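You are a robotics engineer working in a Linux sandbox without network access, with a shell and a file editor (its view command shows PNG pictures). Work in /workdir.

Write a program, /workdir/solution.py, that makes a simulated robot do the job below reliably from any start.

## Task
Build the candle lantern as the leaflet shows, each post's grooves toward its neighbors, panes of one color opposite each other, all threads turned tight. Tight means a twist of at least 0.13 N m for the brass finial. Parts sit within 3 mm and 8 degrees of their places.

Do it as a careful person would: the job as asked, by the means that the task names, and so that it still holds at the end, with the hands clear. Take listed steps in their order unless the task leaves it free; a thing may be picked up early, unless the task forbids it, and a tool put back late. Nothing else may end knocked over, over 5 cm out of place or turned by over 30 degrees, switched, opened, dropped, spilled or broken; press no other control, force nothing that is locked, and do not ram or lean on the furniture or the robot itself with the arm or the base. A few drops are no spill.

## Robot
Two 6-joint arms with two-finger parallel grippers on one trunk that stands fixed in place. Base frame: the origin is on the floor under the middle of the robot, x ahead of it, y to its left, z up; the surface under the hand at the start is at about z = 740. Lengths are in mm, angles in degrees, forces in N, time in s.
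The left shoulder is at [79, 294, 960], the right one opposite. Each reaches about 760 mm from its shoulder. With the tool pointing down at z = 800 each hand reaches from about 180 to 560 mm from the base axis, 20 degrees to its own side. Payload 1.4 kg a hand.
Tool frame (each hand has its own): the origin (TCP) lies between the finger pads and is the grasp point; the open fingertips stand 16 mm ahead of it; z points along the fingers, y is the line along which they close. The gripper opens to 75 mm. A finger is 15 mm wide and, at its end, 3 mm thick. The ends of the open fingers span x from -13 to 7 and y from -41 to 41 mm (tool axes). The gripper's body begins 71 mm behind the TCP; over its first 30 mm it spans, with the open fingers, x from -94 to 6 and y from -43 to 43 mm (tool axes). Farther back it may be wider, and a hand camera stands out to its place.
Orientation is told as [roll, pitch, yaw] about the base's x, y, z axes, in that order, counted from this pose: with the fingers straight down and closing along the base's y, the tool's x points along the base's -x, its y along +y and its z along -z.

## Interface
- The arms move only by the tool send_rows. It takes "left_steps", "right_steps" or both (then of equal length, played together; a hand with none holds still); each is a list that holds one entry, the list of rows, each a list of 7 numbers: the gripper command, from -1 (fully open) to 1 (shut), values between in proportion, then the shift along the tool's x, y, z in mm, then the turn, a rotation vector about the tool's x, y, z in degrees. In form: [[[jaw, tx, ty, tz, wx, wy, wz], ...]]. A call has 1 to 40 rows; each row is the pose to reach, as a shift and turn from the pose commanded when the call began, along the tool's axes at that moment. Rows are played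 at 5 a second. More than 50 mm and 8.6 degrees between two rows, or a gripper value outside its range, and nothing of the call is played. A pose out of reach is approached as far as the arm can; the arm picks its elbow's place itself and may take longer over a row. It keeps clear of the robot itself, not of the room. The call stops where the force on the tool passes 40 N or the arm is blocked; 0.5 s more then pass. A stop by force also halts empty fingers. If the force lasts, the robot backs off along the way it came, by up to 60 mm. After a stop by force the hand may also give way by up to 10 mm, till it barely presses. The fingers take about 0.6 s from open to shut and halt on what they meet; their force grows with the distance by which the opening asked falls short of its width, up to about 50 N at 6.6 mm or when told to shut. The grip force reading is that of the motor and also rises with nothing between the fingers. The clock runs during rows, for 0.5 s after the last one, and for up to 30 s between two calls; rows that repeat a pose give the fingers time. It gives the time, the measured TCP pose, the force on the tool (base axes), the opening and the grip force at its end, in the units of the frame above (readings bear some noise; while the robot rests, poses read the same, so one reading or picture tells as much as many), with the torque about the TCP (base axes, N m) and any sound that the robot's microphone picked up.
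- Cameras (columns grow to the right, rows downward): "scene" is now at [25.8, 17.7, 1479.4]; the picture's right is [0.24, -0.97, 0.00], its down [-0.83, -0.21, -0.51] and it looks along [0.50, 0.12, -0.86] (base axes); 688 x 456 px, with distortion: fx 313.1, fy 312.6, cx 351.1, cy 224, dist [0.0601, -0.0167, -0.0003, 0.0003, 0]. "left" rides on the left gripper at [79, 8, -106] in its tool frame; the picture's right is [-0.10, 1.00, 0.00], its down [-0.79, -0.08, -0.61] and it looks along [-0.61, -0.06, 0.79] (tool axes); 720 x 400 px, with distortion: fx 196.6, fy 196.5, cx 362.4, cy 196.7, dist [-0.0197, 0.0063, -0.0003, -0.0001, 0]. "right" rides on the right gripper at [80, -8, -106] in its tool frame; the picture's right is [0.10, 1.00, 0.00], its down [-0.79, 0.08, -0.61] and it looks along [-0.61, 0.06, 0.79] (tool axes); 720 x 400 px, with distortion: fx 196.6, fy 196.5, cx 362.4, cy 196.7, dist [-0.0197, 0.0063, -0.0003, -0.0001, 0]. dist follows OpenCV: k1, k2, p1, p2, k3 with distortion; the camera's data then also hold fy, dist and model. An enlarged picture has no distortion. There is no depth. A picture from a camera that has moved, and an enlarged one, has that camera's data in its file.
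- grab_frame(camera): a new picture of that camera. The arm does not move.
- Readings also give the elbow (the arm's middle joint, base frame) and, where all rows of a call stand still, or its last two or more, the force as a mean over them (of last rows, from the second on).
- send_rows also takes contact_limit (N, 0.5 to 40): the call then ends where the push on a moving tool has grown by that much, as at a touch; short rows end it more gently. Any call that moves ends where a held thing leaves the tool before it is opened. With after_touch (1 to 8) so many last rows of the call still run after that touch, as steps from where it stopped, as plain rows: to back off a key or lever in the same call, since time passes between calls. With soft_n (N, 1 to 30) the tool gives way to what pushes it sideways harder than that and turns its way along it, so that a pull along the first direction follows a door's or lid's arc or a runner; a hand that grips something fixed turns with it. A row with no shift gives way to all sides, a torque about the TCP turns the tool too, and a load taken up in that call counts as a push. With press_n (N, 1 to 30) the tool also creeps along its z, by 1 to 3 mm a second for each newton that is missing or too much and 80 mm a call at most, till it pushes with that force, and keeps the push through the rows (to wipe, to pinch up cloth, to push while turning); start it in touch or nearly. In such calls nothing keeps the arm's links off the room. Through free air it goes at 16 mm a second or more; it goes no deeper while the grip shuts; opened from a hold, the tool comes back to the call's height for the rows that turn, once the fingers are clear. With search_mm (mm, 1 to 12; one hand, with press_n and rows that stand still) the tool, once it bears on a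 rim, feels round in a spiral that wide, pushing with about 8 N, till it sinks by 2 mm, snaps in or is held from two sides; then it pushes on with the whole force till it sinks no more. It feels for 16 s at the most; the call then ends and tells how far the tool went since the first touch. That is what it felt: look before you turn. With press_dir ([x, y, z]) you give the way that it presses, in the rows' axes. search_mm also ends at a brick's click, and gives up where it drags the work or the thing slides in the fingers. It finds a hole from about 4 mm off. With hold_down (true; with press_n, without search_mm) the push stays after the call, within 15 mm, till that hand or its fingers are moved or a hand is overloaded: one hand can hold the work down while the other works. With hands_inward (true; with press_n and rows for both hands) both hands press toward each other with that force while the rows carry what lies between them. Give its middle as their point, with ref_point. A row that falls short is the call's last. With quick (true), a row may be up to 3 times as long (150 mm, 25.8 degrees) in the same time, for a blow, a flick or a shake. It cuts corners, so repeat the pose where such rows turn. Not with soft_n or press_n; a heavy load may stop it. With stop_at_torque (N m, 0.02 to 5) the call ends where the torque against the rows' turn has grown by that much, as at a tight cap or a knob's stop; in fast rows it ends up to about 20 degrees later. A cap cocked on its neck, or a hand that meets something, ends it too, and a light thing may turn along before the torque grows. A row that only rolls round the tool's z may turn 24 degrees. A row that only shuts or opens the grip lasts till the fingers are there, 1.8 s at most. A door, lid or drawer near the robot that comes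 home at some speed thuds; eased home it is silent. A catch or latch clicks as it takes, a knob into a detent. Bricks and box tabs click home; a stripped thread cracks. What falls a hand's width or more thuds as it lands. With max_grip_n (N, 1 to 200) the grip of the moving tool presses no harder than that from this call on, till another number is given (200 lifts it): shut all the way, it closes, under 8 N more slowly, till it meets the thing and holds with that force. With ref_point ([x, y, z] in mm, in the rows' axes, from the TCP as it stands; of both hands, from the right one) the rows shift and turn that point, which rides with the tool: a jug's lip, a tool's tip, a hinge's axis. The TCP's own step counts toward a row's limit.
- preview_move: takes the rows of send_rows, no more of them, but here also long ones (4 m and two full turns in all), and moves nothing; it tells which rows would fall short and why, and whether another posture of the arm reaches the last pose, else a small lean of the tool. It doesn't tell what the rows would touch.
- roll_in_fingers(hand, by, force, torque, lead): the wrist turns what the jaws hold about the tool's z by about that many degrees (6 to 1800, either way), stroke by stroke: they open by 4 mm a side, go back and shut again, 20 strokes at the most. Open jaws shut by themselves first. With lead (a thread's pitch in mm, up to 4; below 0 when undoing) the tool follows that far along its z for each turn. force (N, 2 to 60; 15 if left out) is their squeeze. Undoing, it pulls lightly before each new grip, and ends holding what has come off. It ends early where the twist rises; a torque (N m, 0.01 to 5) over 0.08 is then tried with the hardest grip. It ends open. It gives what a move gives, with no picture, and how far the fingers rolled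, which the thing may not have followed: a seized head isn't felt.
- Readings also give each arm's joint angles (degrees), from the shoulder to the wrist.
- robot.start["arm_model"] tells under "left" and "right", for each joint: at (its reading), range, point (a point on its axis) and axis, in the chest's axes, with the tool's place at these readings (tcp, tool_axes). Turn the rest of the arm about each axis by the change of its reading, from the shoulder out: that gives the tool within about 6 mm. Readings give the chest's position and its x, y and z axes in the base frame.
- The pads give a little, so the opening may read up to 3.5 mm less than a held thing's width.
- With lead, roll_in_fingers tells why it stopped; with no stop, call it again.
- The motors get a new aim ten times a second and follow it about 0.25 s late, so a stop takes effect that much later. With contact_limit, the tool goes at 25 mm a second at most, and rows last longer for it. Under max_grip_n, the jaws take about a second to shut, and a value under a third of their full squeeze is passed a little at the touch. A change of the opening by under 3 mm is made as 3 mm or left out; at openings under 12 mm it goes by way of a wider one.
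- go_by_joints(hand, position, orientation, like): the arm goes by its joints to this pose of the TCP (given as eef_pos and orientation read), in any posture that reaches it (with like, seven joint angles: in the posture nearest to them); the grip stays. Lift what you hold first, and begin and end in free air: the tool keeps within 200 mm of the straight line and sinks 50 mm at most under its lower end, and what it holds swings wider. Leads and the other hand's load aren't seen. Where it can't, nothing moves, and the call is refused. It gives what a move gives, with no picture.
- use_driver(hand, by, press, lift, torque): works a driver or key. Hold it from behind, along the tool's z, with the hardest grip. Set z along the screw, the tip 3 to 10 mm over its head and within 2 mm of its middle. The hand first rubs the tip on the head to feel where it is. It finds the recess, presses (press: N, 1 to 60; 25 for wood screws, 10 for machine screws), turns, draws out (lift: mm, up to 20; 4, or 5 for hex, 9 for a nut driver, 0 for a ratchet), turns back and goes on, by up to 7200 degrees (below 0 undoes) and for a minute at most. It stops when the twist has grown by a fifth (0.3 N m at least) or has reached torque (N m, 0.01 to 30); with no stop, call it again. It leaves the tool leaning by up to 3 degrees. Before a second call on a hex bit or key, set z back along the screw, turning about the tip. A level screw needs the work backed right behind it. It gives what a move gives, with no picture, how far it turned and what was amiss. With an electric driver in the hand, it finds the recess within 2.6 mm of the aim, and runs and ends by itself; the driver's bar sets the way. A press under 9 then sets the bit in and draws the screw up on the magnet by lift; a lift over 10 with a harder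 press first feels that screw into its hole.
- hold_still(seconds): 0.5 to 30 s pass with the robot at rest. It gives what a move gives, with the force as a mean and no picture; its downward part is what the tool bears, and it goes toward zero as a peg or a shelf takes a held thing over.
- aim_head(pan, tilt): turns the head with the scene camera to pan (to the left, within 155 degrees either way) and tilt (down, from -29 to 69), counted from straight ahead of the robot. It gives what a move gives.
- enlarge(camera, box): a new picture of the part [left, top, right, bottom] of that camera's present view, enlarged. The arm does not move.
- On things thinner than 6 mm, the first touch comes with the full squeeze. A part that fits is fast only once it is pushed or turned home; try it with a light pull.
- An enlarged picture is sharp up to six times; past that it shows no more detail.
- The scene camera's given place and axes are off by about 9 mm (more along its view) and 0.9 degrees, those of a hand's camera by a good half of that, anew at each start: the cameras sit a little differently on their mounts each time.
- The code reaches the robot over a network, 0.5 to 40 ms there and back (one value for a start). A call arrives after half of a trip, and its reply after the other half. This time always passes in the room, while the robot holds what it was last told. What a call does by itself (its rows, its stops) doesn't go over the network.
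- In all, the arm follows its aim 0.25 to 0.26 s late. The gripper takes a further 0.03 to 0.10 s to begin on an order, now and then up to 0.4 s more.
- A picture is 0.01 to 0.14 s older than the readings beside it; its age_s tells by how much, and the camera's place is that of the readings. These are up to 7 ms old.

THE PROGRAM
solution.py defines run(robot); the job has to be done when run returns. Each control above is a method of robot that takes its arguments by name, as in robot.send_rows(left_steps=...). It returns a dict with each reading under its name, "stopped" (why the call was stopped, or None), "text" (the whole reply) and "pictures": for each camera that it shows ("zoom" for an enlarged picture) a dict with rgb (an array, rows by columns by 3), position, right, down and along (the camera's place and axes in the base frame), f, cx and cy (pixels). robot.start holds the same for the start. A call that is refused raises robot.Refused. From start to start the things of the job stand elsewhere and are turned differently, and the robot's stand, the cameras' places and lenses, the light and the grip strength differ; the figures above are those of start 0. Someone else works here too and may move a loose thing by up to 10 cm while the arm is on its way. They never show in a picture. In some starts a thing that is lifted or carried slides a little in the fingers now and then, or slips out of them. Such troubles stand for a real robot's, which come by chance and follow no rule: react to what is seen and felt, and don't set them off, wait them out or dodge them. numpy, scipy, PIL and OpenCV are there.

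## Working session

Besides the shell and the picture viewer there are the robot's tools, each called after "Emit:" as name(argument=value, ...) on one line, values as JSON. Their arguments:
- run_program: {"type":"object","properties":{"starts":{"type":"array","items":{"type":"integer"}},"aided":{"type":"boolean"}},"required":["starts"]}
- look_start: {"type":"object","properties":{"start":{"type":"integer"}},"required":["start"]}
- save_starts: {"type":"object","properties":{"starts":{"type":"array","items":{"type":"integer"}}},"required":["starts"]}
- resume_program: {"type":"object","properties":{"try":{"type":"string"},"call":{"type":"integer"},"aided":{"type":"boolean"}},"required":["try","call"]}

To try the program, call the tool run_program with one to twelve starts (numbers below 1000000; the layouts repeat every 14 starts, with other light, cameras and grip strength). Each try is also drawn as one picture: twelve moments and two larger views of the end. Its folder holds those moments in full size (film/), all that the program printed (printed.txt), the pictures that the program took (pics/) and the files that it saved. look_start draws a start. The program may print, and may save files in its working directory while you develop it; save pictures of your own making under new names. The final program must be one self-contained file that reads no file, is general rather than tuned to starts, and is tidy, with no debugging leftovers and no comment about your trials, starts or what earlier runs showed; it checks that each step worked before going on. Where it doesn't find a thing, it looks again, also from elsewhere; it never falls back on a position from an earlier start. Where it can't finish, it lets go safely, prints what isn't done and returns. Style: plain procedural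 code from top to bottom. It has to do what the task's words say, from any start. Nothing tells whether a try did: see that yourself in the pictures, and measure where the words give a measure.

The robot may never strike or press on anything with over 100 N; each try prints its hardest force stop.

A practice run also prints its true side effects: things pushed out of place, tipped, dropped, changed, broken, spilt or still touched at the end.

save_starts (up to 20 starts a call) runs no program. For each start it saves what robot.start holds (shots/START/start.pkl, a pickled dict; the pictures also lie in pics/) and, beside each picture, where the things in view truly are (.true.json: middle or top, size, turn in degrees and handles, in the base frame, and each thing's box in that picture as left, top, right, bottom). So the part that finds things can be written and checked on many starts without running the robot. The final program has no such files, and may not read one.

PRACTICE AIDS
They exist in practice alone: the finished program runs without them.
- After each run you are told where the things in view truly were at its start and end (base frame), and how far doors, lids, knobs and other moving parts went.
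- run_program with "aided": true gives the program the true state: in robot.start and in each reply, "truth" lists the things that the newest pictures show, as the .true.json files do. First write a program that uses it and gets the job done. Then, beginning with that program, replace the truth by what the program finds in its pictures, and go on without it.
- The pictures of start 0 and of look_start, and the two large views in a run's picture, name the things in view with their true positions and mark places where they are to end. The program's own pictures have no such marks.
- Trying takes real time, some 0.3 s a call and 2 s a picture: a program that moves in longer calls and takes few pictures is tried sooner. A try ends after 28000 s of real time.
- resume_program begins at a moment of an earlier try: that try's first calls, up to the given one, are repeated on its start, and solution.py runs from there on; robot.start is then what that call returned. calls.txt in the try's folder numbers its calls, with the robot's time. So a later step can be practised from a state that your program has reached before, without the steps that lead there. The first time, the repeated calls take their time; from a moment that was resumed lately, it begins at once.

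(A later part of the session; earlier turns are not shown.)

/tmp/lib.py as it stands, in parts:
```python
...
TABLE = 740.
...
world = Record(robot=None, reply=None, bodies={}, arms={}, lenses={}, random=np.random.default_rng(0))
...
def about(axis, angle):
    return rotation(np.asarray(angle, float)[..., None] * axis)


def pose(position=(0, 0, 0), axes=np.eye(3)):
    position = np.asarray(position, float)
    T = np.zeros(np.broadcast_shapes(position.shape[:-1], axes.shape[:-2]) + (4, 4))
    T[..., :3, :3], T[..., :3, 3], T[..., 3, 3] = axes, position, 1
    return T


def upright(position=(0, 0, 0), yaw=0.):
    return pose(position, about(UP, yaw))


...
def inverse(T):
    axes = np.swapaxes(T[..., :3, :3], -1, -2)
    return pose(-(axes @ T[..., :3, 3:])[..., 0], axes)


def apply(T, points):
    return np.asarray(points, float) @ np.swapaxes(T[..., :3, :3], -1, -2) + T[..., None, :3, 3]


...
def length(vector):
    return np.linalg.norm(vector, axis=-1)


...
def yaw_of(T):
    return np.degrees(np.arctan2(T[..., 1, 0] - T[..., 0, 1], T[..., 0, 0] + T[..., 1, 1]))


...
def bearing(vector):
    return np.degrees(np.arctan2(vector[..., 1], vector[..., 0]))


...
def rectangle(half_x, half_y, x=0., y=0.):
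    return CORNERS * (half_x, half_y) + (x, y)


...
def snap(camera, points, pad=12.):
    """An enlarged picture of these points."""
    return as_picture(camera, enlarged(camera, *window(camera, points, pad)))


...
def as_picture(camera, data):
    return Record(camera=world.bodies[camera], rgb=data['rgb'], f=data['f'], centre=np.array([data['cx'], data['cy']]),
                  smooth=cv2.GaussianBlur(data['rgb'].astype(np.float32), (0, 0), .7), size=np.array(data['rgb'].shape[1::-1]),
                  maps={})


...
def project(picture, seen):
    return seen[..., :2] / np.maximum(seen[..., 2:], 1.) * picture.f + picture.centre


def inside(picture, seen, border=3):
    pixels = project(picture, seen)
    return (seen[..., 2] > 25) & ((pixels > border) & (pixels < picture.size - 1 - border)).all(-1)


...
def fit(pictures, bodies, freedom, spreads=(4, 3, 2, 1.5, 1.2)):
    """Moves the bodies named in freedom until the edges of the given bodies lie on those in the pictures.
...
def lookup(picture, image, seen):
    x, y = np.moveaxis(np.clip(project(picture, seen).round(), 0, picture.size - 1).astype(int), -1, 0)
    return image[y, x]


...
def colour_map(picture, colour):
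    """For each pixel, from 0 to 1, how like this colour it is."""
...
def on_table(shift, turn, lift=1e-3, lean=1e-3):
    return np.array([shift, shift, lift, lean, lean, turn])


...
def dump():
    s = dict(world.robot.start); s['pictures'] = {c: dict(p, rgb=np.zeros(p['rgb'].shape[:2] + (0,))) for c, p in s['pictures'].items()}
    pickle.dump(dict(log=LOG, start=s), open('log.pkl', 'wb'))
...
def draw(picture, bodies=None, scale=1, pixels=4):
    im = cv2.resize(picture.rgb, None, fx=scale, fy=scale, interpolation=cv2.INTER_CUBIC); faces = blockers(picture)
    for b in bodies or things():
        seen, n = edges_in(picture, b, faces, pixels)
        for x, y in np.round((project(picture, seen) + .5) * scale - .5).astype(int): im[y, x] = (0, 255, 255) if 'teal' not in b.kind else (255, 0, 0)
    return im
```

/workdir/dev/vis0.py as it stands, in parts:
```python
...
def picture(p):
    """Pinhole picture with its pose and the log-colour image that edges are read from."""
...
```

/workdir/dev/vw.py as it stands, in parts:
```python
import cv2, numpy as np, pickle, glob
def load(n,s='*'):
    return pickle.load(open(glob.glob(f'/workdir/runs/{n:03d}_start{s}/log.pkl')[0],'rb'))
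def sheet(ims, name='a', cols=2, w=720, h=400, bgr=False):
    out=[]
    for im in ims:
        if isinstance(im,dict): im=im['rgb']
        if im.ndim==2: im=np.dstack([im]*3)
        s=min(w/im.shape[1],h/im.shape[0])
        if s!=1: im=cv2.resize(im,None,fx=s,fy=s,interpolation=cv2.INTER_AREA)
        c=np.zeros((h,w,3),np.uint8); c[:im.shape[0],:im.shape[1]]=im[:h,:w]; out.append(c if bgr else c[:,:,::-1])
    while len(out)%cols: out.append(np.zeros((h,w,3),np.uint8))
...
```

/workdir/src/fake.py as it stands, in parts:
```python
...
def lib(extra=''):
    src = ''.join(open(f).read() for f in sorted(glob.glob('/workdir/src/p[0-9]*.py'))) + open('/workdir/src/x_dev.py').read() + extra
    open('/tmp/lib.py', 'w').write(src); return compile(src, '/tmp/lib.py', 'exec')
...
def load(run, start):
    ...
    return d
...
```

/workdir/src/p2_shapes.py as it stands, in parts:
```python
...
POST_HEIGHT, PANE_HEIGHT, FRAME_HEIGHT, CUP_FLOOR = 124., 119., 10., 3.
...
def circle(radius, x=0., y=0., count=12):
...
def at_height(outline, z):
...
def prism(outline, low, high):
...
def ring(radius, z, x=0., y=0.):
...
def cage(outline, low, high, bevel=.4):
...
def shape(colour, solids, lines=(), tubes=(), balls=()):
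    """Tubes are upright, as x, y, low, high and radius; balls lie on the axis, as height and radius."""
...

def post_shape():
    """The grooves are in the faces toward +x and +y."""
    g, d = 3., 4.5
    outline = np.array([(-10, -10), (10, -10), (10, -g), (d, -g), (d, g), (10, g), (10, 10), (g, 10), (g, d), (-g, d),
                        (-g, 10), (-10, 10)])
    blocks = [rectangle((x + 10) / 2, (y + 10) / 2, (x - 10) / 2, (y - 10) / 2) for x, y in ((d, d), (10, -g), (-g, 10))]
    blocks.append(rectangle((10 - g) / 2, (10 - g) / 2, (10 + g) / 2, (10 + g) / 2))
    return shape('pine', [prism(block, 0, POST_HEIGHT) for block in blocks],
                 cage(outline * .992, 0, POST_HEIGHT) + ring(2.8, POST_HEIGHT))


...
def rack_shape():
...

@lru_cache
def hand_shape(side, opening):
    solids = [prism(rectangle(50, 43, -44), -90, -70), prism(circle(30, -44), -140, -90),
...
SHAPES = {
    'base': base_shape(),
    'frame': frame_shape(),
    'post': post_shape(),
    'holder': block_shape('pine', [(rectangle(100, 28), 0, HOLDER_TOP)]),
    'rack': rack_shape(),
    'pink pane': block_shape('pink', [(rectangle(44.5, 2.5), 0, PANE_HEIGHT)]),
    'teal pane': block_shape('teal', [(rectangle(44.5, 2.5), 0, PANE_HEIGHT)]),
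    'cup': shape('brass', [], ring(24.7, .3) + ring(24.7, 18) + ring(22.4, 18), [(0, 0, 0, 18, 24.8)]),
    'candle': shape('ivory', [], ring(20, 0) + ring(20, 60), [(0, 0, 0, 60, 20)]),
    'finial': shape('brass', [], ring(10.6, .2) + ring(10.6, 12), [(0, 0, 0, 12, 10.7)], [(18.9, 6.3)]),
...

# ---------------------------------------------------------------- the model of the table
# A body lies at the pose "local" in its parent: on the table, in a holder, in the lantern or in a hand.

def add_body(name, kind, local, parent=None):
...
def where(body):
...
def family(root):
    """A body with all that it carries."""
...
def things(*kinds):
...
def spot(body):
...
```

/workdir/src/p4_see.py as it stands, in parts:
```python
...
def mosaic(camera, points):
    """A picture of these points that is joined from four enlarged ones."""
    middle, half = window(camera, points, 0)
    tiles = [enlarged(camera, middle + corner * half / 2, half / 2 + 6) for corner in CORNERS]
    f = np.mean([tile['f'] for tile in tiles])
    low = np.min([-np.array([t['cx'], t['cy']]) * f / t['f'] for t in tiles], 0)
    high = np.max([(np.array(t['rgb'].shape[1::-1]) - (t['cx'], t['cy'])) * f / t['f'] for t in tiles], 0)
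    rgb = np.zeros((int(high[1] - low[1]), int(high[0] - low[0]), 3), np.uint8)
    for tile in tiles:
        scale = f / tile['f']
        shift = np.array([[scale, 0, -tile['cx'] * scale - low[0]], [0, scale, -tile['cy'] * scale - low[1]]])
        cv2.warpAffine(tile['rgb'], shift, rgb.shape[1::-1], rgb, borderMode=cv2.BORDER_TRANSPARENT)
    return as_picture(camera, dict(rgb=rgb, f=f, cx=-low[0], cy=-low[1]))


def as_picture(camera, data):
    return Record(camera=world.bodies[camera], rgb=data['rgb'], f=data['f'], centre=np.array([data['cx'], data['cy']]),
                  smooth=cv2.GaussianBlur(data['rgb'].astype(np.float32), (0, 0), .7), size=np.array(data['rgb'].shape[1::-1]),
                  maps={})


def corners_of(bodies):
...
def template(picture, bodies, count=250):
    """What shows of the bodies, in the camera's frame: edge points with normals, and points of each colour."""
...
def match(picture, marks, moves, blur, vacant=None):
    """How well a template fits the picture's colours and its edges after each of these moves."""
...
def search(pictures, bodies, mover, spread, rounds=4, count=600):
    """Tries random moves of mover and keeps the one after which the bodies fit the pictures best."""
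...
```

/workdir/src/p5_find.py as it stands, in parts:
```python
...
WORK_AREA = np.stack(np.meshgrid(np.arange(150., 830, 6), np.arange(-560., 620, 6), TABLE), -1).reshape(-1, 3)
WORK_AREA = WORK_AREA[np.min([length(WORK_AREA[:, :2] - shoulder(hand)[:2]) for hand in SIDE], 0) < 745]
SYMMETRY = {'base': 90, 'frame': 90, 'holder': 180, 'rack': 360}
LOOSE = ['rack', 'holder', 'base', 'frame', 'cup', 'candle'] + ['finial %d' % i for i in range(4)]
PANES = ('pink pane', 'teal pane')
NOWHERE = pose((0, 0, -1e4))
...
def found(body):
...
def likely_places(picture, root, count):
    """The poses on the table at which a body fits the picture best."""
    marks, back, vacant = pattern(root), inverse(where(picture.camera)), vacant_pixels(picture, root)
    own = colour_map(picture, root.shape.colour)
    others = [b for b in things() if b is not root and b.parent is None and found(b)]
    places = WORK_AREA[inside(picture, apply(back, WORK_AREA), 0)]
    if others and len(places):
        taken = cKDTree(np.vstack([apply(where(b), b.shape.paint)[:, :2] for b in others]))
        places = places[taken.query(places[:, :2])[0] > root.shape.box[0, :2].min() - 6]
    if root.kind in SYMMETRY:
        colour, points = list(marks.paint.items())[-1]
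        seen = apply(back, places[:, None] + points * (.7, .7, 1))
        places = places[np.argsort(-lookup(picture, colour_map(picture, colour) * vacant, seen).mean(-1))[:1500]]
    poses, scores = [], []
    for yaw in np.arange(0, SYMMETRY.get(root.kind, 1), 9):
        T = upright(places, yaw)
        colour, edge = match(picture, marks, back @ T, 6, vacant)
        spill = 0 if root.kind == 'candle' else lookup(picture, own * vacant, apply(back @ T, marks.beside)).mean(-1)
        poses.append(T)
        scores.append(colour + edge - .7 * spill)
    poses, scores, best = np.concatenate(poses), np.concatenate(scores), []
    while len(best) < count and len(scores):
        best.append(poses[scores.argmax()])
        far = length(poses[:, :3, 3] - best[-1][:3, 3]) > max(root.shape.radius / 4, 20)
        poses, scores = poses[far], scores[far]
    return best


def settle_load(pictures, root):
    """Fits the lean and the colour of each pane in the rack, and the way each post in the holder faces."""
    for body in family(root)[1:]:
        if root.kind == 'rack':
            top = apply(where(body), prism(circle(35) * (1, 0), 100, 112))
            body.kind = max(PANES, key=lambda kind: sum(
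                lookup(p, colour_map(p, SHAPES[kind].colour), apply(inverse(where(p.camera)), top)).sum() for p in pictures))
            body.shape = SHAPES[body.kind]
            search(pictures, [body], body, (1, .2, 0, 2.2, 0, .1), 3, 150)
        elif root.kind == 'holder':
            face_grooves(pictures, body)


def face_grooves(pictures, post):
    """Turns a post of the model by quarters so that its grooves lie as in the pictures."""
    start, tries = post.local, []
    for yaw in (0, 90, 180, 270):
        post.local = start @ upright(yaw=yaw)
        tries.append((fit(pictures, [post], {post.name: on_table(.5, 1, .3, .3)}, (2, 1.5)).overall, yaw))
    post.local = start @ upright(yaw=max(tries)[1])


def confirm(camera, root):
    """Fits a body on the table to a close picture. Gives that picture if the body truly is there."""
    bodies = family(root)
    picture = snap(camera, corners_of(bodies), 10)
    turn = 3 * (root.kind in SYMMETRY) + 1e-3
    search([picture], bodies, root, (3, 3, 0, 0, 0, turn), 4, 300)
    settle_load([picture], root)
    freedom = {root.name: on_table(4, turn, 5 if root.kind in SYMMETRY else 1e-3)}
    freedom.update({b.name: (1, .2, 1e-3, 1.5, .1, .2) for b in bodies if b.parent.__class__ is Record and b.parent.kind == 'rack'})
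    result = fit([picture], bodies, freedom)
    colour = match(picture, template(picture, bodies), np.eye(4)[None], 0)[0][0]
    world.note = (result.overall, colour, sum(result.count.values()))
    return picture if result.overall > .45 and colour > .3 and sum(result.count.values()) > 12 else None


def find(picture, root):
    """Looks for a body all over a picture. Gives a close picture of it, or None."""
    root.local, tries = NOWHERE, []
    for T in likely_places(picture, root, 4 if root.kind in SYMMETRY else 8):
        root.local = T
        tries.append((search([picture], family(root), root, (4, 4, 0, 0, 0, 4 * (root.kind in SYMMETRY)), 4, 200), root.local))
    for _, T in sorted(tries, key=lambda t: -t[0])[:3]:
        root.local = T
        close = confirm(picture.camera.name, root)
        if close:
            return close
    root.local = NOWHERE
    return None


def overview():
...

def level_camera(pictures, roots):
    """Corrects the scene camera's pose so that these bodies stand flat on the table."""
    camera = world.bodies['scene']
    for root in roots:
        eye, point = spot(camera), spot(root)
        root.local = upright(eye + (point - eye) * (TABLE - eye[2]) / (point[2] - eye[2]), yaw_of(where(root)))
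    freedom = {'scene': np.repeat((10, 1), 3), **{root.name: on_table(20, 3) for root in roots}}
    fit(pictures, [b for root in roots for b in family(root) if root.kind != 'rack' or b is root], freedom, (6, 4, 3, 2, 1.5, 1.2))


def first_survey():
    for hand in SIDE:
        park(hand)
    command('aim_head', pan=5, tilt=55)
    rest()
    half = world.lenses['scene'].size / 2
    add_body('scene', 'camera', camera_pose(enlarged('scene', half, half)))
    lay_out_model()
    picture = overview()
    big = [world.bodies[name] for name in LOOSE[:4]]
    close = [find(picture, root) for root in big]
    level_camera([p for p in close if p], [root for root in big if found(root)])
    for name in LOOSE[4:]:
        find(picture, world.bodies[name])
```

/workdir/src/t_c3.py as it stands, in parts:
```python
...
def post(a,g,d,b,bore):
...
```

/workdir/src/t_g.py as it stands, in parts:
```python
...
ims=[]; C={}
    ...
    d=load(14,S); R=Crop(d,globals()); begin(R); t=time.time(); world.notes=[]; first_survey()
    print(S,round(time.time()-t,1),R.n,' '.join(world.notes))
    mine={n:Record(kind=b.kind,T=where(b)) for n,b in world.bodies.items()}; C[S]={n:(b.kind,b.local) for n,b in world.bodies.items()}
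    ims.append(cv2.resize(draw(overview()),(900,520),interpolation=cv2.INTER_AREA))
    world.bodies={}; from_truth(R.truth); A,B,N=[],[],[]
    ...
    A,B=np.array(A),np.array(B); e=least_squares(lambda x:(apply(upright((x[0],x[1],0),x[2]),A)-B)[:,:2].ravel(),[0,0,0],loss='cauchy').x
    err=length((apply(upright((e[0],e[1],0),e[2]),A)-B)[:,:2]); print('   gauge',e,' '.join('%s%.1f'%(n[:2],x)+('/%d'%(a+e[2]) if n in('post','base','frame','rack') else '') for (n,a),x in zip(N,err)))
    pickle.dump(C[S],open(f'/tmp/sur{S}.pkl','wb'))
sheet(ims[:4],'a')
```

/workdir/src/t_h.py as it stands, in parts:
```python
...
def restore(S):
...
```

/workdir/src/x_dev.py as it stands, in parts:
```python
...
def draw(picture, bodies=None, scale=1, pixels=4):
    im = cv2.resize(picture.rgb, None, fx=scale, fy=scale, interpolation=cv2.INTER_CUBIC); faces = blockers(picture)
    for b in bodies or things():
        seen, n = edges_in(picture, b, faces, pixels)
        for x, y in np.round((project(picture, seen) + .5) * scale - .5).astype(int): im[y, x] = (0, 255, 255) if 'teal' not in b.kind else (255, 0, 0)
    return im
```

View /workdir/v/a.png

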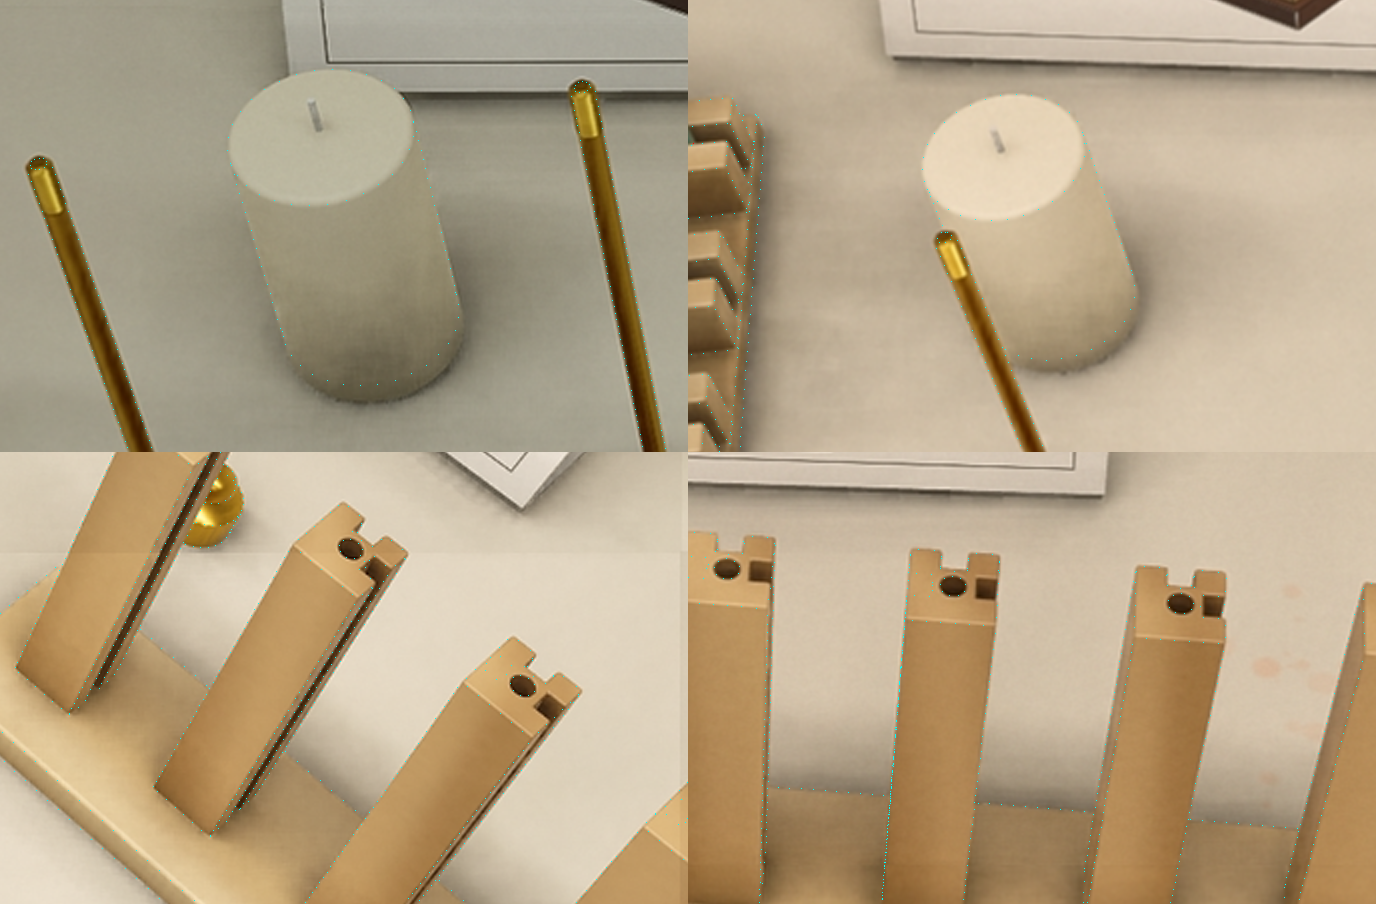

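```bash
cd /workdir/src; python3 - <<'E'
import json
print([ (t['name'],t['size'],t['foot_top_z']) for t in json.load(open('/workdir/shots/5/pics/000_scene.true.json'))['things'] if 'cand' in t['name'] or 'fin' in t['name']][:3])
s=open('p2_shapes.py').read()
s=s.replace("ring(20, 0) + ring(20, 60), [(0, 0, 0, 60, 20)]","ring(19.8, .3) + ring(19.7, 67.7), [(0, 0, 0, 68, 20)]")
s=s.replace('''def post_shape():
    """The grooves are in the faces toward +x and +y."""''','''def post_shape(low=0.):
    """The grooves are in the faces toward +x and +y. Edges are kept from the height low on."""''')
s=s.replace('''    return shape('pine', [prism(block, 0, POST_HEIGHT) for block in blocks],
                 cage(outline * .992, 0, POST_HEIGHT) + ring(2.8, POST_HEIGHT))''','''    lines = cage(outline * .992, low, POST_HEIGHT)[len(outline) * (low > 0):] + ring(2.8, POST_HEIGHT)
    return shape('pine', [prism(block, low, POST_HEIGHT) for block in blocks], lines)''')
s=s.replace('''

# ---------------------------------------------------------------- the model of the table''','''POST_HEAD = post_shape(POST_HEIGHT - 8)


# ---------------------------------------------------------------- the model of the table''')
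open('p2_shapes.py','w').write(s)
s=open('p5_find.py').read()
old=s[s.index("def face_grooves"):s.index("def confirm")]
new='''def face_grooves(pictures, post):
    """Turns a post of the model by quarters so that its grooves lie as in the pictures. Gives the turn."""
    start, shares = post.local, {}
    post.shape = POST_HEAD
    for yaw in (0, 90, 180, -90):
        post.local = start @ upright(yaw=yaw)
        result = fit(pictures, [post], {post.name: on_table(.4, 1, .3)}, (2, 1.5))
        shares[yaw] = result.overall * (result.count[post.name] > 15) + .05 * (yaw == 0)
    yaw = max(shares, key=shares.get); world.sh = shares
    post.shape, post.local = SHAPES['post'], start @ upright(yaw=yaw)
    return yaw


'''
s=s.replace(old,new)
s=s.replace('''            face_grooves(pictures, body)''','''            face_grooves(pictures, body); print(np.array(sorted(world.sh.values())[::-1][:2]),end='')''')
s=s.replace('''    places = WORK_AREA[inside(picture, apply(back, WORK_AREA), 0)]
''','''    places = WORK_AREA[inside(picture, apply(back, WORK_AREA), 0) & (room_on_table(WORK_AREA) > -15)]
''')
s=s.replace('''def level_camera(''','''def note_table_outline(picture):
    """Finds the edges of the table, as far as they lie in the picture."""
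    grid = np.stack(np.meshgrid(np.arange(120., 900, 5), np.arange(-620., 700, 5), TABLE), -1)[:, :, 0]
    seen = apply(inverse(where(picture.camera)), grid)
    top = (lookup(picture, colour_map(picture, 'table'), seen) > .4) & inside(picture, seen)
    _, labels, sizes, _ = cv2.connectedComponentsWithStats(cv2.morphologyEx(top.astype(np.uint8), cv2.MORPH_OPEN, np.ones((5, 5))))
    world.table = ConvexHull(grid[labels == 1 + sizes[1:, cv2.CC_STAT_AREA].argmax()][:, :2]).equations


def room_on_table(points):
    """How far inside the table's edges these points lie."""
    return -(points[..., :2] @ world.table[:, :2].T + world.table[:, 2]).max(-1)


def level_camera(''')
s=s.replace('''    picture = overview()
    big''','''    picture = overview()
    note_table_outline(picture)
    big''')
s=s.replace("for b in bodies if b.parent.__class__ is Record and b.parent.kind == 'rack'})","for b in bodies[1:] if root.kind == 'rack'})")
open('p5_find.py','w').write(s)
s=open('t_g.py').read()
s=s.replace("    ims.append(cv2.resize(draw(overview()),(900,520),interpolation=cv2.INTER_AREA))","""    p=overview(); im=draw(p); X=WORK_AREA[np.abs(room_on_table(WORK_AREA))<3]
    for u in project(p,apply(inverse(where(p.camera)),X)).astype(int): cv2.circle(im,tuple(u),2,(255,0,0),-1)
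    ims.append(cv2.resize(im,(688,420),interpolation=cv2.INTER_AREA))""").replace("sheet(ims[:4],'a')","sheet(ims[:4],'a' if len(ims)>3 else 'b',w=688,h=420)")
open('t_g.py','w').write(s)
E
(python3 t_g.py 28 37 41 > /tmp/o2 2>&1 &  python3 t_g.py 36 29 31 35 2>&1 | tail -20; wait; tail /tmp/o2) | cut -c1-330
```

```text
[('candle cup', [50.0, 50.0, 18.0], [740.0, 758.0]), ('pillar candle', [40.0, 40.0, 69.0], [740.0, 809.0]), ('brass finial', [22.0, 22.0, 25.0], [740.0, 765.0])]
[0.37 0.26][0.27 0.21][0.41 0.37][0.44 0.35][0.09 0.04][0.5  0.44][0.44 0.37][0.87 0.74][0.07 0.01][0.1  0.08][0.24 0.18][0.4  0.37]36 10.6 17 rac 0.92/0.72/1039 hol! 0.40/0.77/1004 hol! 0.32/0.64/1077 hol! 0.22/0.68/958 bas 0.74/0.92/512 fra 0.95/0.91/435 cup 0.95/0.85/106 can 0.89/0.84/90 fin 0.85/0.91/78 fin 0.77/0.91/78 fin 
   gauge [-10.53  -4.83  -0.3 ] ba0.1/0 fr0.4/0 cu0.1 ca1.2 fi0.1 fi0.2 fi0.2 fi0.7 ho514.6 po469.5/-45 po456.4/-45 po448.3/-45 po445.7/-45 ra0.1/0 pi0.1 te0.5 pi0.4 te0.8
[0.29 0.23][0.7  0.51][0.83 0.76][0.75 0.63]29 9.6 15 rac 0.74/0.73/908 hol 0.86/0.88/1027 bas 0.96/0.92/512 fra 0.89/0.86/442 cup 0.93/0.87/106 can 0.82/0.87/73 fin 0.81/0.91/78 fin 0.83/0.84/77 fin 0.76/0.81/78 fin 0.79/0.84/78
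   gauge [ 9.26  4.54 -0.21] ba0.4/0 fr0.6/0 cu0.5 ca0.6 fi0.2 fi0.4 fi0.4 fi0.4 ho0.5 po0.5/0 po0.6/0 po0.5/0 po0.6/0 ra0.0/0 pi0.2 te0.4 pi0.4 te1.1
[0.17 0.15][0.47 0.24][0.8  0.66][0.74 0.66]31 9.4 15 rac 0.72/0.74/902 hol 0.70/0.82/1170 bas 0.82/0.87/510 fra 0.95/0.93/446 cup 0.97/0.86/106 can 0.77/0.91/92 fin 0.84/0.85/77 fin 0.82/0.80/78 fin 0.77/0.83/77 fin 0.80/0.85/51
   gauge [ 4.27  0.12 -0.59] ba0.2/0 fr0.5/0 cu0.2 ca0.3 fi0.7 fi0.1 fi0.6 fi0.4 ho0.1 po0.4/0 po0.2/0 po0.1/0 po0.3/-179 ra0.4/0 pi0.2 te0.3 pi0.2 te1.3
[0.83 0.69][0.9  0.74][0.84 0.73][0.84 0.71]35 9.2 17 rac 0.82/0.72/1051 hol 0.50/0.72/1435 bas 0.63/0.92/511 fra 0.91/0.92/445 cup 0.90/0.88/159 can 0.84/0.96/141 fin 0.77/0.90/77 fin 0.74/0.85/77 fin 0.74/0.88/77 fin! 0.36/0.23/77 fin! 0.28/0.16/78 fin! 0.37/0.18/78
   gauge [ 7.04  5.4  -0.17] ba0.8/0 fr0.6/0 cu0.4 ca0.8 fi0.6 fi0.0 fi136.2 fi0.6 ho0.3 po0.5/0 po0.4/0 po0.3/0 po0.2/0 ra0.6/0 pi0.1 te1.2 pi0.1 te1.1
[0.82 0.67][0.91 0.76][0.84 0.71][0.86 0.8 ]28 10.4 15 rac 0.85/0.78/768 hol 0.77/0.83/963 bas 0.75/0.90/511 fra 0.90/0.88/443 cup 0.91/0.83/105 can 0.80/0.95/140 fin 0.82/0.85/77 fin 0.84/0.85/77 fin 0.81/0.93/75 fin 0.79/0.87/77
   gauge [-1.21  3.48  0.32] ba0.4/0 fr0.6/0 cu0.8 ca0.1 fi0.5 fi0.7 fi0.2 fi0.4 ho0.1 po0.2/0 po0.6/0 po0.5/0 po0.3/0 ra0.2/0 pi0.5 te0.2 pi0.4 te0.0
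[0.37 0.32][0.47 0.43][0.57 0.5 ][0.88 0.72]37 9.8 15 rac 0.82/0.78/954 hol 0.82/0.73/1503 bas 0.89/0.89/510 fra 0.98/0.90/441 cup 0.94/0.87/158 can 0.84/0.78/91 fin 0.83/0.92/78 fin 0.83/0.90/77 fin 0.84/0.88/77 fin 0.79/0.90/78
   gauge [13.11 -3.69 -0.48] ba0.2/0 fr0.4/0 cu0.4 ca0.1 fi0.9 fi0.4 fi0.5 fi0.7 ho0.1 po0.6/0 po0.1/0 po0.3/0 po0.3/0 ra0.1/0 pi0.8 te0.7 pi0.6 te1.0
[0.9  0.72][0.89 0.74][0.92 0.76][0.87 0.69]41 10.0 15 rac 0.84/0.79/960 hol 0.70/0.71/1035 bas 0.89/0.91/511 fra 0.88/0.89/442 cup 0.92/0.91/159 can 0.81/0.89/91 fin 0.76/0.84/78 fin 0.81/0.90/78 fin 0.81/0.80/78 fin 0.83/0.83/78
   gauge [ 3.99 10.27  0.59] ba0.8/0 fr0.4/0 cu0.6 ca0.5 fi0.2 fi0.5 fi0.3 fi0.6 ho0.5 po0.8/0 po0.7/0 po0.5/0 po0.5/0 ra0.3/0 pi0.7 te0.8 pi0.4 te1.0
```

View /workdir/v/a.png

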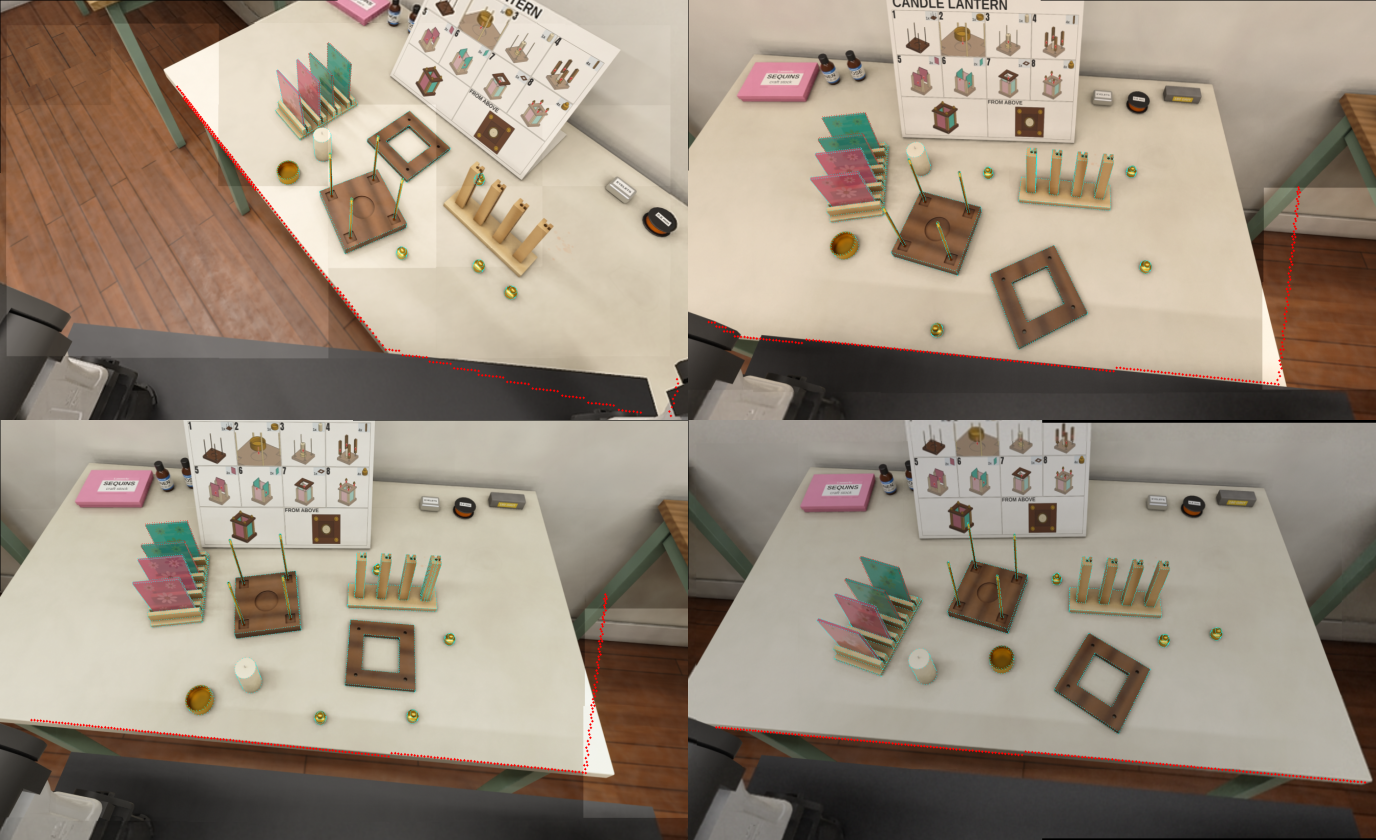

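```bash
cd /workdir/src; cat > t_i.py <<'E'
from t_h import *
ims=[]
for S,c in ((35,(730,130)),(36,(690,-220))):
    restore(S); p=snap('scene',prism(rectangle(60,190,*c),740,980),0); ims.append(p.rgb); pickle.dump((p.f,p.centre,where(p.camera)),open(f'/tmp/leaf{S}.pkl','wb'))
sheet(ims,'a',w=688,h=452)
E
python3 t_i.py; sed -n '/def sheet/,/^$/p' ../dev/vw.py
```

```text
def sheet(ims, name='a', cols=2, w=720, h=400, bgr=False):
    out=[]
    for im in ims:
        if isinstance(im,dict): im=im['rgb']
        if im.ndim==2: im=np.dstack([im]*3)
        s=min(w/im.shape[1],h/im.shape[0])
        if s!=1: im=cv2.resize(im,None,fx=s,fy=s,interpolation=cv2.INTER_AREA)
        c=np.zeros((h,w,3),np.uint8); c[:im.shape[0],:im.shape[1]]=im[:h,:w]; out.append(c if bgr else c[:,:,::-1])
    while len(out)%cols: out.append(np.zeros((h,w,3),np.uint8))
    cv2.imwrite(f'/workdir/v/{name}.png',np.vstack([np.hstack(out[i:i+cols]) for i in range(0,len(out),cols)]))
```

View /workdir/v/a.png

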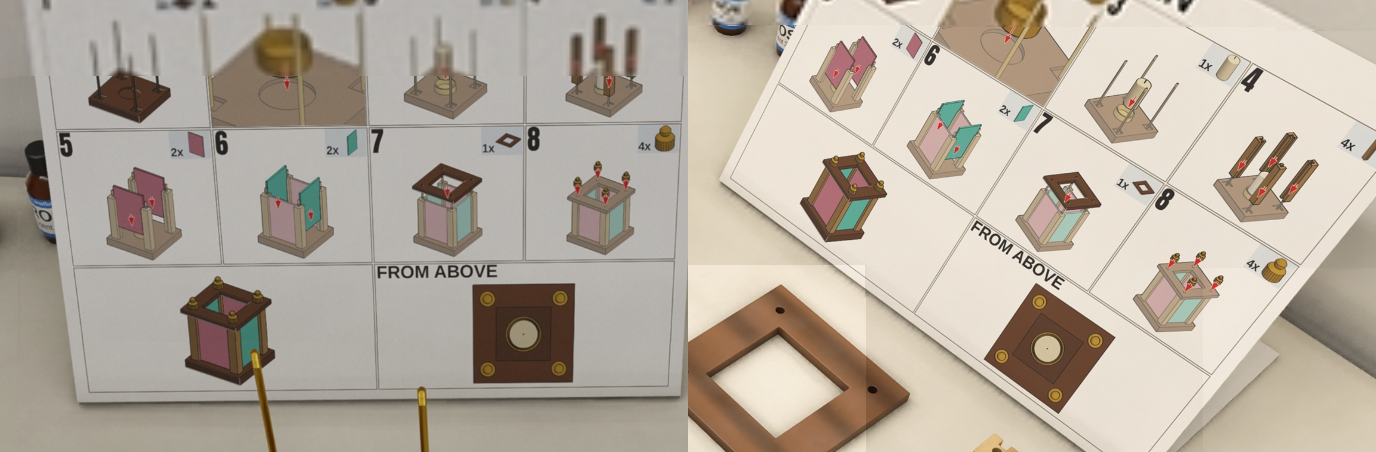

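```bash
cd /workdir/src; cat > t_i.py <<'E'
from t_h import *
f,c,T=pickle.load(open('/tmp/leaf35.pkl','rb'))
def ray(u): return T[:3,:3]@np.r_[(np.array(u)-c)/f,1]
def hit(u,P):
    Q=inverse(P); o=apply(Q,[T[:3,3]])[0]; r=Q[:3,:3]@ray(u); return (o-r*o[2]/r[2])[:2]
A,B=[np.r_[hit(u,pose((0,0,741))),741] for u in ((78,402),(681,395))]; print(A,B,length(A-B))
for lean in (45,50,55,60,65):
    P=upright((A+B)/2,bearing(B-A))@pose(axes=about([1,0,0],lean))
    print(lean,*[hit(u,P).round(0) for u in ((38,0),(473,284),(575,283),(574,382),(473,383),(373,262),(378,388),(370,127),(76,266),(88,390),(58,130),(226,278),(226,384))])
d,R=restore(35); p=as_picture('scene',d['log'][0]); T=where(p.camera); f,c=p.f,p.centre
cv2.imwrite('/workdir/v/a.png',cv2.resize(p.rgb[:200,200:450,::-1],None,fx=3,fy=3))
E
python3 t_i.py
```

```text
[683.13 337.3  741.  ] [719.7  -83.49 741.  ] 422.3781281598949
45 [-223.  268.] [67. 78.] [137.  78.] [137.  10.] [66. 10.] [-2. 93.] [-0.  7.] [ -2. 183.] [-207.   93.] [-204.    8.] [-214.  184.] [-104.   84.] [-107.   11.]
50 [-216.  264.] [67. 78.] [137.  78.] [136.  10.] [66. 10.] [-1. 93.] [-0.  7.] [ -1. 182.] [-205.   93.] [-204.    8.] [-210.  182.] [-103.   84.] [-107.   11.]
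55 [-210.  262.] [67. 78.] [136.  78.] [136.  10.] [66. 10.] [-1. 94.] [-0.  7.] [  0. 181.] [-203.   94.] [-203.    8.] [-206.  182.] [-101.   85.] [-106.   12.]
60 [-203.  262.] [67. 80.] [136.  80.] [136.  10.] [66. 10.] [-0. 95.] [-0.  8.] [  1. 183.] [-201.   95.] [-203.    9.] [-201.  183.] [-100.   86.] [-106.   12.]
65 [-197.  264.] [67. 82.] [135.  81.] [136.  11.] [66. 11.] [ 0. 98.] [-0.  8.] [  2. 185.] [-198.   97.] [-203.    9.] [-197.  186.] [-99.  88.] [-106.   12.]
```

View /workdir/v/a.png

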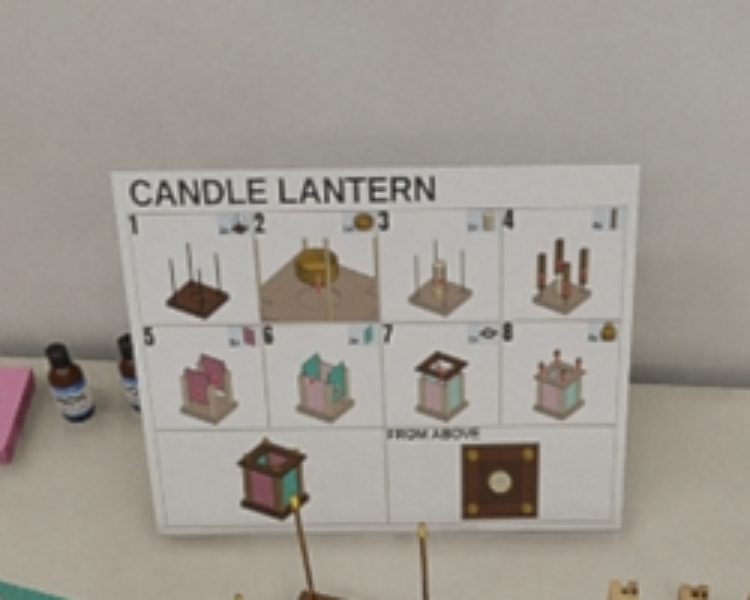

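```bash
cd /workdir/src; python3 - <<'E'
s=open('p2_shapes.py').read()
s=s.replace('''@lru_cache
def hand_shape''','''def leaflet_shape():
    """A leaning board; its origin lies under the dark square of its view from above."""
    def on_board(points):
        return apply(pose((-101, -26, 1), about([1, 0, 0], 54)), at_height(np.array(points, float), 0))

    lines = [((-203, v), (203, v)) for v in (7, 94, 181, 268)] + [((u, 94), (u, 268)) for u in (-101, 101)]
    lines += [((u, 7), (u, 268)) for u in (-203, 0, 203)]
    for corners in (rectangle(210, 148.5, 0, 148.5), rectangle(35, 34.5, 101, 44)):
        lines += list(zip(corners, np.roll(corners, 1, 0)))
    board = on_board(rectangle(210, 148.5, 0, 148.5))
    form = shape('walnut', [np.vstack([board, board * (1, 1, 0)])], [on_board(line) for line in lines])
    form.paint = on_board(np.vstack([circle(radius, 101, 44, 24) for radius in (18, 24, 30)]))
    return form


@lru_cache
def hand_shape''')
s=s.replace("    'rack': rack_shape(),\n","    'rack': rack_shape(),\n    'leaflet': leaflet_shape(),\n")
open('p2_shapes.py','w').write(s)
s=open('p4_see.py').read()
old=s[s.index("    rgb = np.zeros((int(high[1]"):s.index("def as_picture")]
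new='''    size = (high - low).astype(int)
    rgb = np.zeros((size[1], size[0], 3), np.float32)
    for tile in tiles:
        scale = f / tile['f']
        shift = np.array([[scale, 0, -tile['cx'] * scale - low[0]], [0, scale, -tile['cy'] * scale - low[1]]])
        part = cv2.warpAffine(tile['rgb'].astype(np.float32), shift, size, borderValue=(-1e4,) * 3)
        both = (part[..., 1] > 30) & (rgb[..., 1] > 30)
        gain = np.median(rgb[both] / (part[both] + 1e-3)) if both.any() else 1
        rgb = np.where(rgb > 0, rgb, np.maximum(part * gain, 0))
    return as_picture(camera, dict(rgb=rgb, f=f, cx=-low[0], cy=-low[1]))


'''
s=s.replace(old,new); open('p4_see.py','w').write(s)
s=open('p5_find.py').read()
s=s.replace("SYMMETRY = {'base': 90,","SYMMETRY = {'leaflet': 360, 'base': 90,").replace("LOOSE = ['rack',","LOOSE = ['leaflet', 'rack',")
old=s[s.index("def settle_load"):s.index("def face_grooves")]
new='''def tell_colour(pictures, pane):
    top = apply(where(pane), prism(circle(35) * (1, 0), 100, 112))
    pane.kind = max(PANES, key=lambda kind: sum(
        lookup(p, colour_map(p, SHAPES[kind].colour), apply(inverse(where(p.camera)), top)).sum() for p in pictures))
    pane.shape = SHAPES[pane.kind]


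'''
s=s.replace(old,new)
old=s[s.index("def confirm"):s.index("def find(")]
new='''def stand_on_table(camera, root):
    """Slides a body along the line of sight until it stands upright on the table."""
    eye, point = spot(camera), apply(where(root), [root.shape.middle])[0]
    height = root.shape.middle[2]
    point = eye + (point - eye) * (TABLE + height - eye[2]) / (point[2] - eye[2])
    root.local = upright(point, yaw_of(where(root))) @ pose(-root.shape.middle)


def confirm(camera, root):
    """Fits a body on the table to a close picture. Gives that picture if the body truly is there."""
    bodies, big = family(root), root.kind in SYMMETRY
    picture = snap(camera, corners_of(bodies), 10)
    search([picture], bodies, root, (3, 3, 5, .6, .6, 3) if big else (3, 3, 0, 0, 0, 0), 5, 400)
    freedom = {root.name: on_table(8, 3, 8, 1) if big else on_table(4, 1e-3)}
    for pane in bodies[1:] if root.kind == 'rack' else ():
        tell_colour([picture], pane)
        search([picture], [pane], pane, (1, .2, 0, 2.2, 0, .1), 3, 150)
        freedom[pane.name] = (1, .2, 1e-3, 1.5, .1, .2)
    result = fit([picture], bodies, freedom, (6, 4, 3, 2, 1.5, 1.2))
    for post in bodies[1:] if root.kind == 'holder' else ():
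        face_grooves([picture], post); print(np.array(sorted(world.sh.values())[::-1][:2]),end='')
    colour = match(picture, template(picture, bodies), np.eye(4)[None], 0)[0][0]
    stand_on_table(picture.camera, root)
    world.note = (result.overall, colour, sum(result.count.values()))
    return picture if result.overall > .5 and colour > .4 and sum(result.count.values()) > 12 else None


'''
s=s.replace(old,new)
old=s[s.index("    camera = world.bodies['scene']\n    for root in roots"):s.index("    freedom = {'scene'")]
s=s.replace(old,'')
s=s.replace('''    big = [world.bodies[name] for name in LOOSE[:4]]
    close = [find(picture, root) for root in big]
    level_camera([p for p in close if p], [root for root in big if found(root)])
    for name in LOOSE[4:]:''','''    find(picture, world.bodies['leaflet'])
    big = things('rack', 'holder', 'base', 'frame')
    close = [find(picture, root) for root in big]
    level_camera([p for p in close if p], [root for root in big if found(root)])
    for name in LOOSE[5:]:''')
s=s.replace("(8, 6, 4","(6, 4").replace("freedom, (6, 4, 3, 2, 1.5, 1.2))\n\n\ndef first","freedom, (8, 6, 4, 3, 2, 1.5, 1.2))\n\n\ndef first")
open('p5_find.py','w').write(s)
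s=open('x_dev.py').read()
s=s.replace("im = cv2.resize(picture.rgb,","im = cv2.resize(np.clip(picture.rgb, 0, 255).astype(np.uint8),")
open('x_dev.py','w').write(s)
s=open('t_g.py').read()
s=s.replace("' '.join(world.notes))","' '.join(n for n in world.notes if n[:3] in('lea','hol','rac','bas') or '!' in n), spot(world.bodies['leaflet'])[:2])").replace("' '.join('%s%.1f'%(n[:2],x)+('/%d'%(a+e[2]) if n in('post','base','frame','rack') else '') for (n,a),x in zip(N,err))","' '.join('%s%.1f/%d'%(n[:2],x,a+e[2]) for (n,a),x in zip(N,err) if x>1.2 or (n in('post','base','frame','rack') and abs(a+e[2])>1))")
open('t_g.py','w').write(s)
E
(python3 t_g.py 28 37 41 > /tmp/o2 2>&1 &  python3 t_g.py 36 29 31 35 2>&1 | tail -20; wait; tail /tmp/o2) | cut -c1-330
```

```text
[0.94 0.85][0.89 0.74][0.87 0.76][0.93 0.79]36 12.1 16 lea 0.66/0.98/558 rac 0.92/0.73/1037 hol 0.57/0.84/1129 bas 0.92/0.92/512 [ 673.01 -287.08]
   gauge [-10.26  -5.06  -0.33] 
[0.93 0.75][0.91 0.75][0.91 0.86][0.93 0.83]29 11.9 16 lea 0.67/0.95/893 rac 0.80/0.76/914 hol 0.59/0.85/1717 bas 0.96/0.92/512 [674.98  66.83]
   gauge [ 9.02  4.47 -0.22] 
[0.96 0.76][0.92 0.76][0.93 0.75][0.9  0.84]31 12.2 18 lea! 0.37/1.00/200 lea! 0.20/0.94/558 lea! 0.21/0.94/744 rac 0.81/0.78/902 hol 0.61/0.77/1811 bas 0.95/0.91/511 [0. 0.]
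   gauge [ 4.03 -0.   -0.6 ] 
[0.91 0.73][0.92 0.75][0.9  0.75][0.86 0.7 ]35 12.3 20 lea! 0.39/0.88/120 lea! 0.26/0.99/558 lea! 0.20/0.99/893 rac 0.91/0.69/1053 hol 0.52/0.74/2647 bas 0.97/0.88/511 fin! 0.29/0.16/77 fin! 0.31/0.13/62 fin! 0.38/0.18/78 [0. 0.]
   gauge [ 7.09  5.5  -0.1 ] fi136.3/-32
[0.89 0.71][0.9  0.72][0.9  0.72][0.86 0.79]28 13.1 18 lea! 0.23/0.96/623 lea! 0.19/0.96/744 lea! 0.18/0.96/638 rac 0.88/0.75/769 hol 0.57/0.81/1814 bas 0.95/0.91/512 [0. 0.]
   gauge [-1.13  3.42  0.36] 
[0.9  0.74][0.87 0.76][0.91 0.85][0.91 0.78]37 11.8 18 lea! 0.33/1.00/88 lea! 0.17/0.96/744 lea! 0.18/0.97/558 rac 0.82/0.73/956 hol 0.56/0.75/2282 bas 0.94/0.84/510 [0. 0.]
   gauge [13.07 -3.72 -0.48] 
[0.92 0.73][0.91 0.73][0.9  0.76][0.87 0.71]41 12.5 18 lea! 0.25/0.99/588 lea! 0.18/0.98/647 lea! 0.22/0.99/558 rac 0.82/0.78/963 hol 0.54/0.73/1755 bas 0.93/0.94/512 [0. 0.]
   gauge [ 3.97 10.32  0.61] 
```

```bash
cd /workdir/src; python3 - <<'E'
s=open('p5_find.py').read()
s=s.replace('''    result = fit([picture], bodies, freedom, (6, 4, 3, 2, 1.5, 1.2))
    for post in bodies[1:] if root.kind == 'holder' else ():
        face_grooves([picture], post); print(np.array(sorted(world.sh.values())[::-1][:2]),end='')
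''','''    fit([picture], bodies, freedom, (6, 4, 3, 2))
    for post in bodies[1:] if root.kind == 'holder' else ():
        face_grooves([picture], post)
    result = fit([picture], bodies, freedom, (2, 1.5, 1.2))
''').replace("; world.sh = shares","")
open('p5_find.py','w').write(s)
E
cat > t_i.py <<'E'
from t_h import *
ims=[]
for S in (31,35,28,41):
    restore(S); root=world.bodies['leaflet']
    for b in things():
        if b.parent is None: b.local=NOWHERE
    p=overview(); note_table_outline(p); Ts=likely_places(p,root,4); print([(T[:2,3].round(),round(yaw_of(T))) for T in Ts]); root.local=Ts[0]; 
    search([p], family(root), root, (4, 4, 0, 0, 0, 4), 4, 200); q=confirm('scene',root); print(world.note); q=snap('scene',corners_of([root]),10); im=draw(q,[root],pixels=1); ims.append(im)
sheet(ims,'a',w=600,h=394)
E
python3 t_i.py
```

```text
[(array([456., 196.]), -81), (array([510., 250.]), 90), (array([696., 112.]), 9), (array([330., -20.]), -81)]
(np.float64(0.20026881720430106), np.float64(0.9775792492760552), 744)
[(array([492., 184.]), 171), (array([750.,  34.]), 99), (array([576., 106.]), 72), (array([492.,  94.]), -72)]
(np.float64(0.2060931899641577), np.float64(0.9831708156400256), 558)
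[(array([540., 214.]), 99), (array([474., 208.]), -81), (array([300.,   4.]), 90), (array([738.,  58.]), 108)]
(np.float64(0.2835820895522388), np.float64(0.9711584138373534), 737)
[(array([510., -14.]), 171), (array([726., -92.]), 108), (array([444., -32.]), -126), (array([ 414., -206.]), 63)]
(np.float64(0.24014336917562723), np.float64(0.9912223675184779), 558)
```

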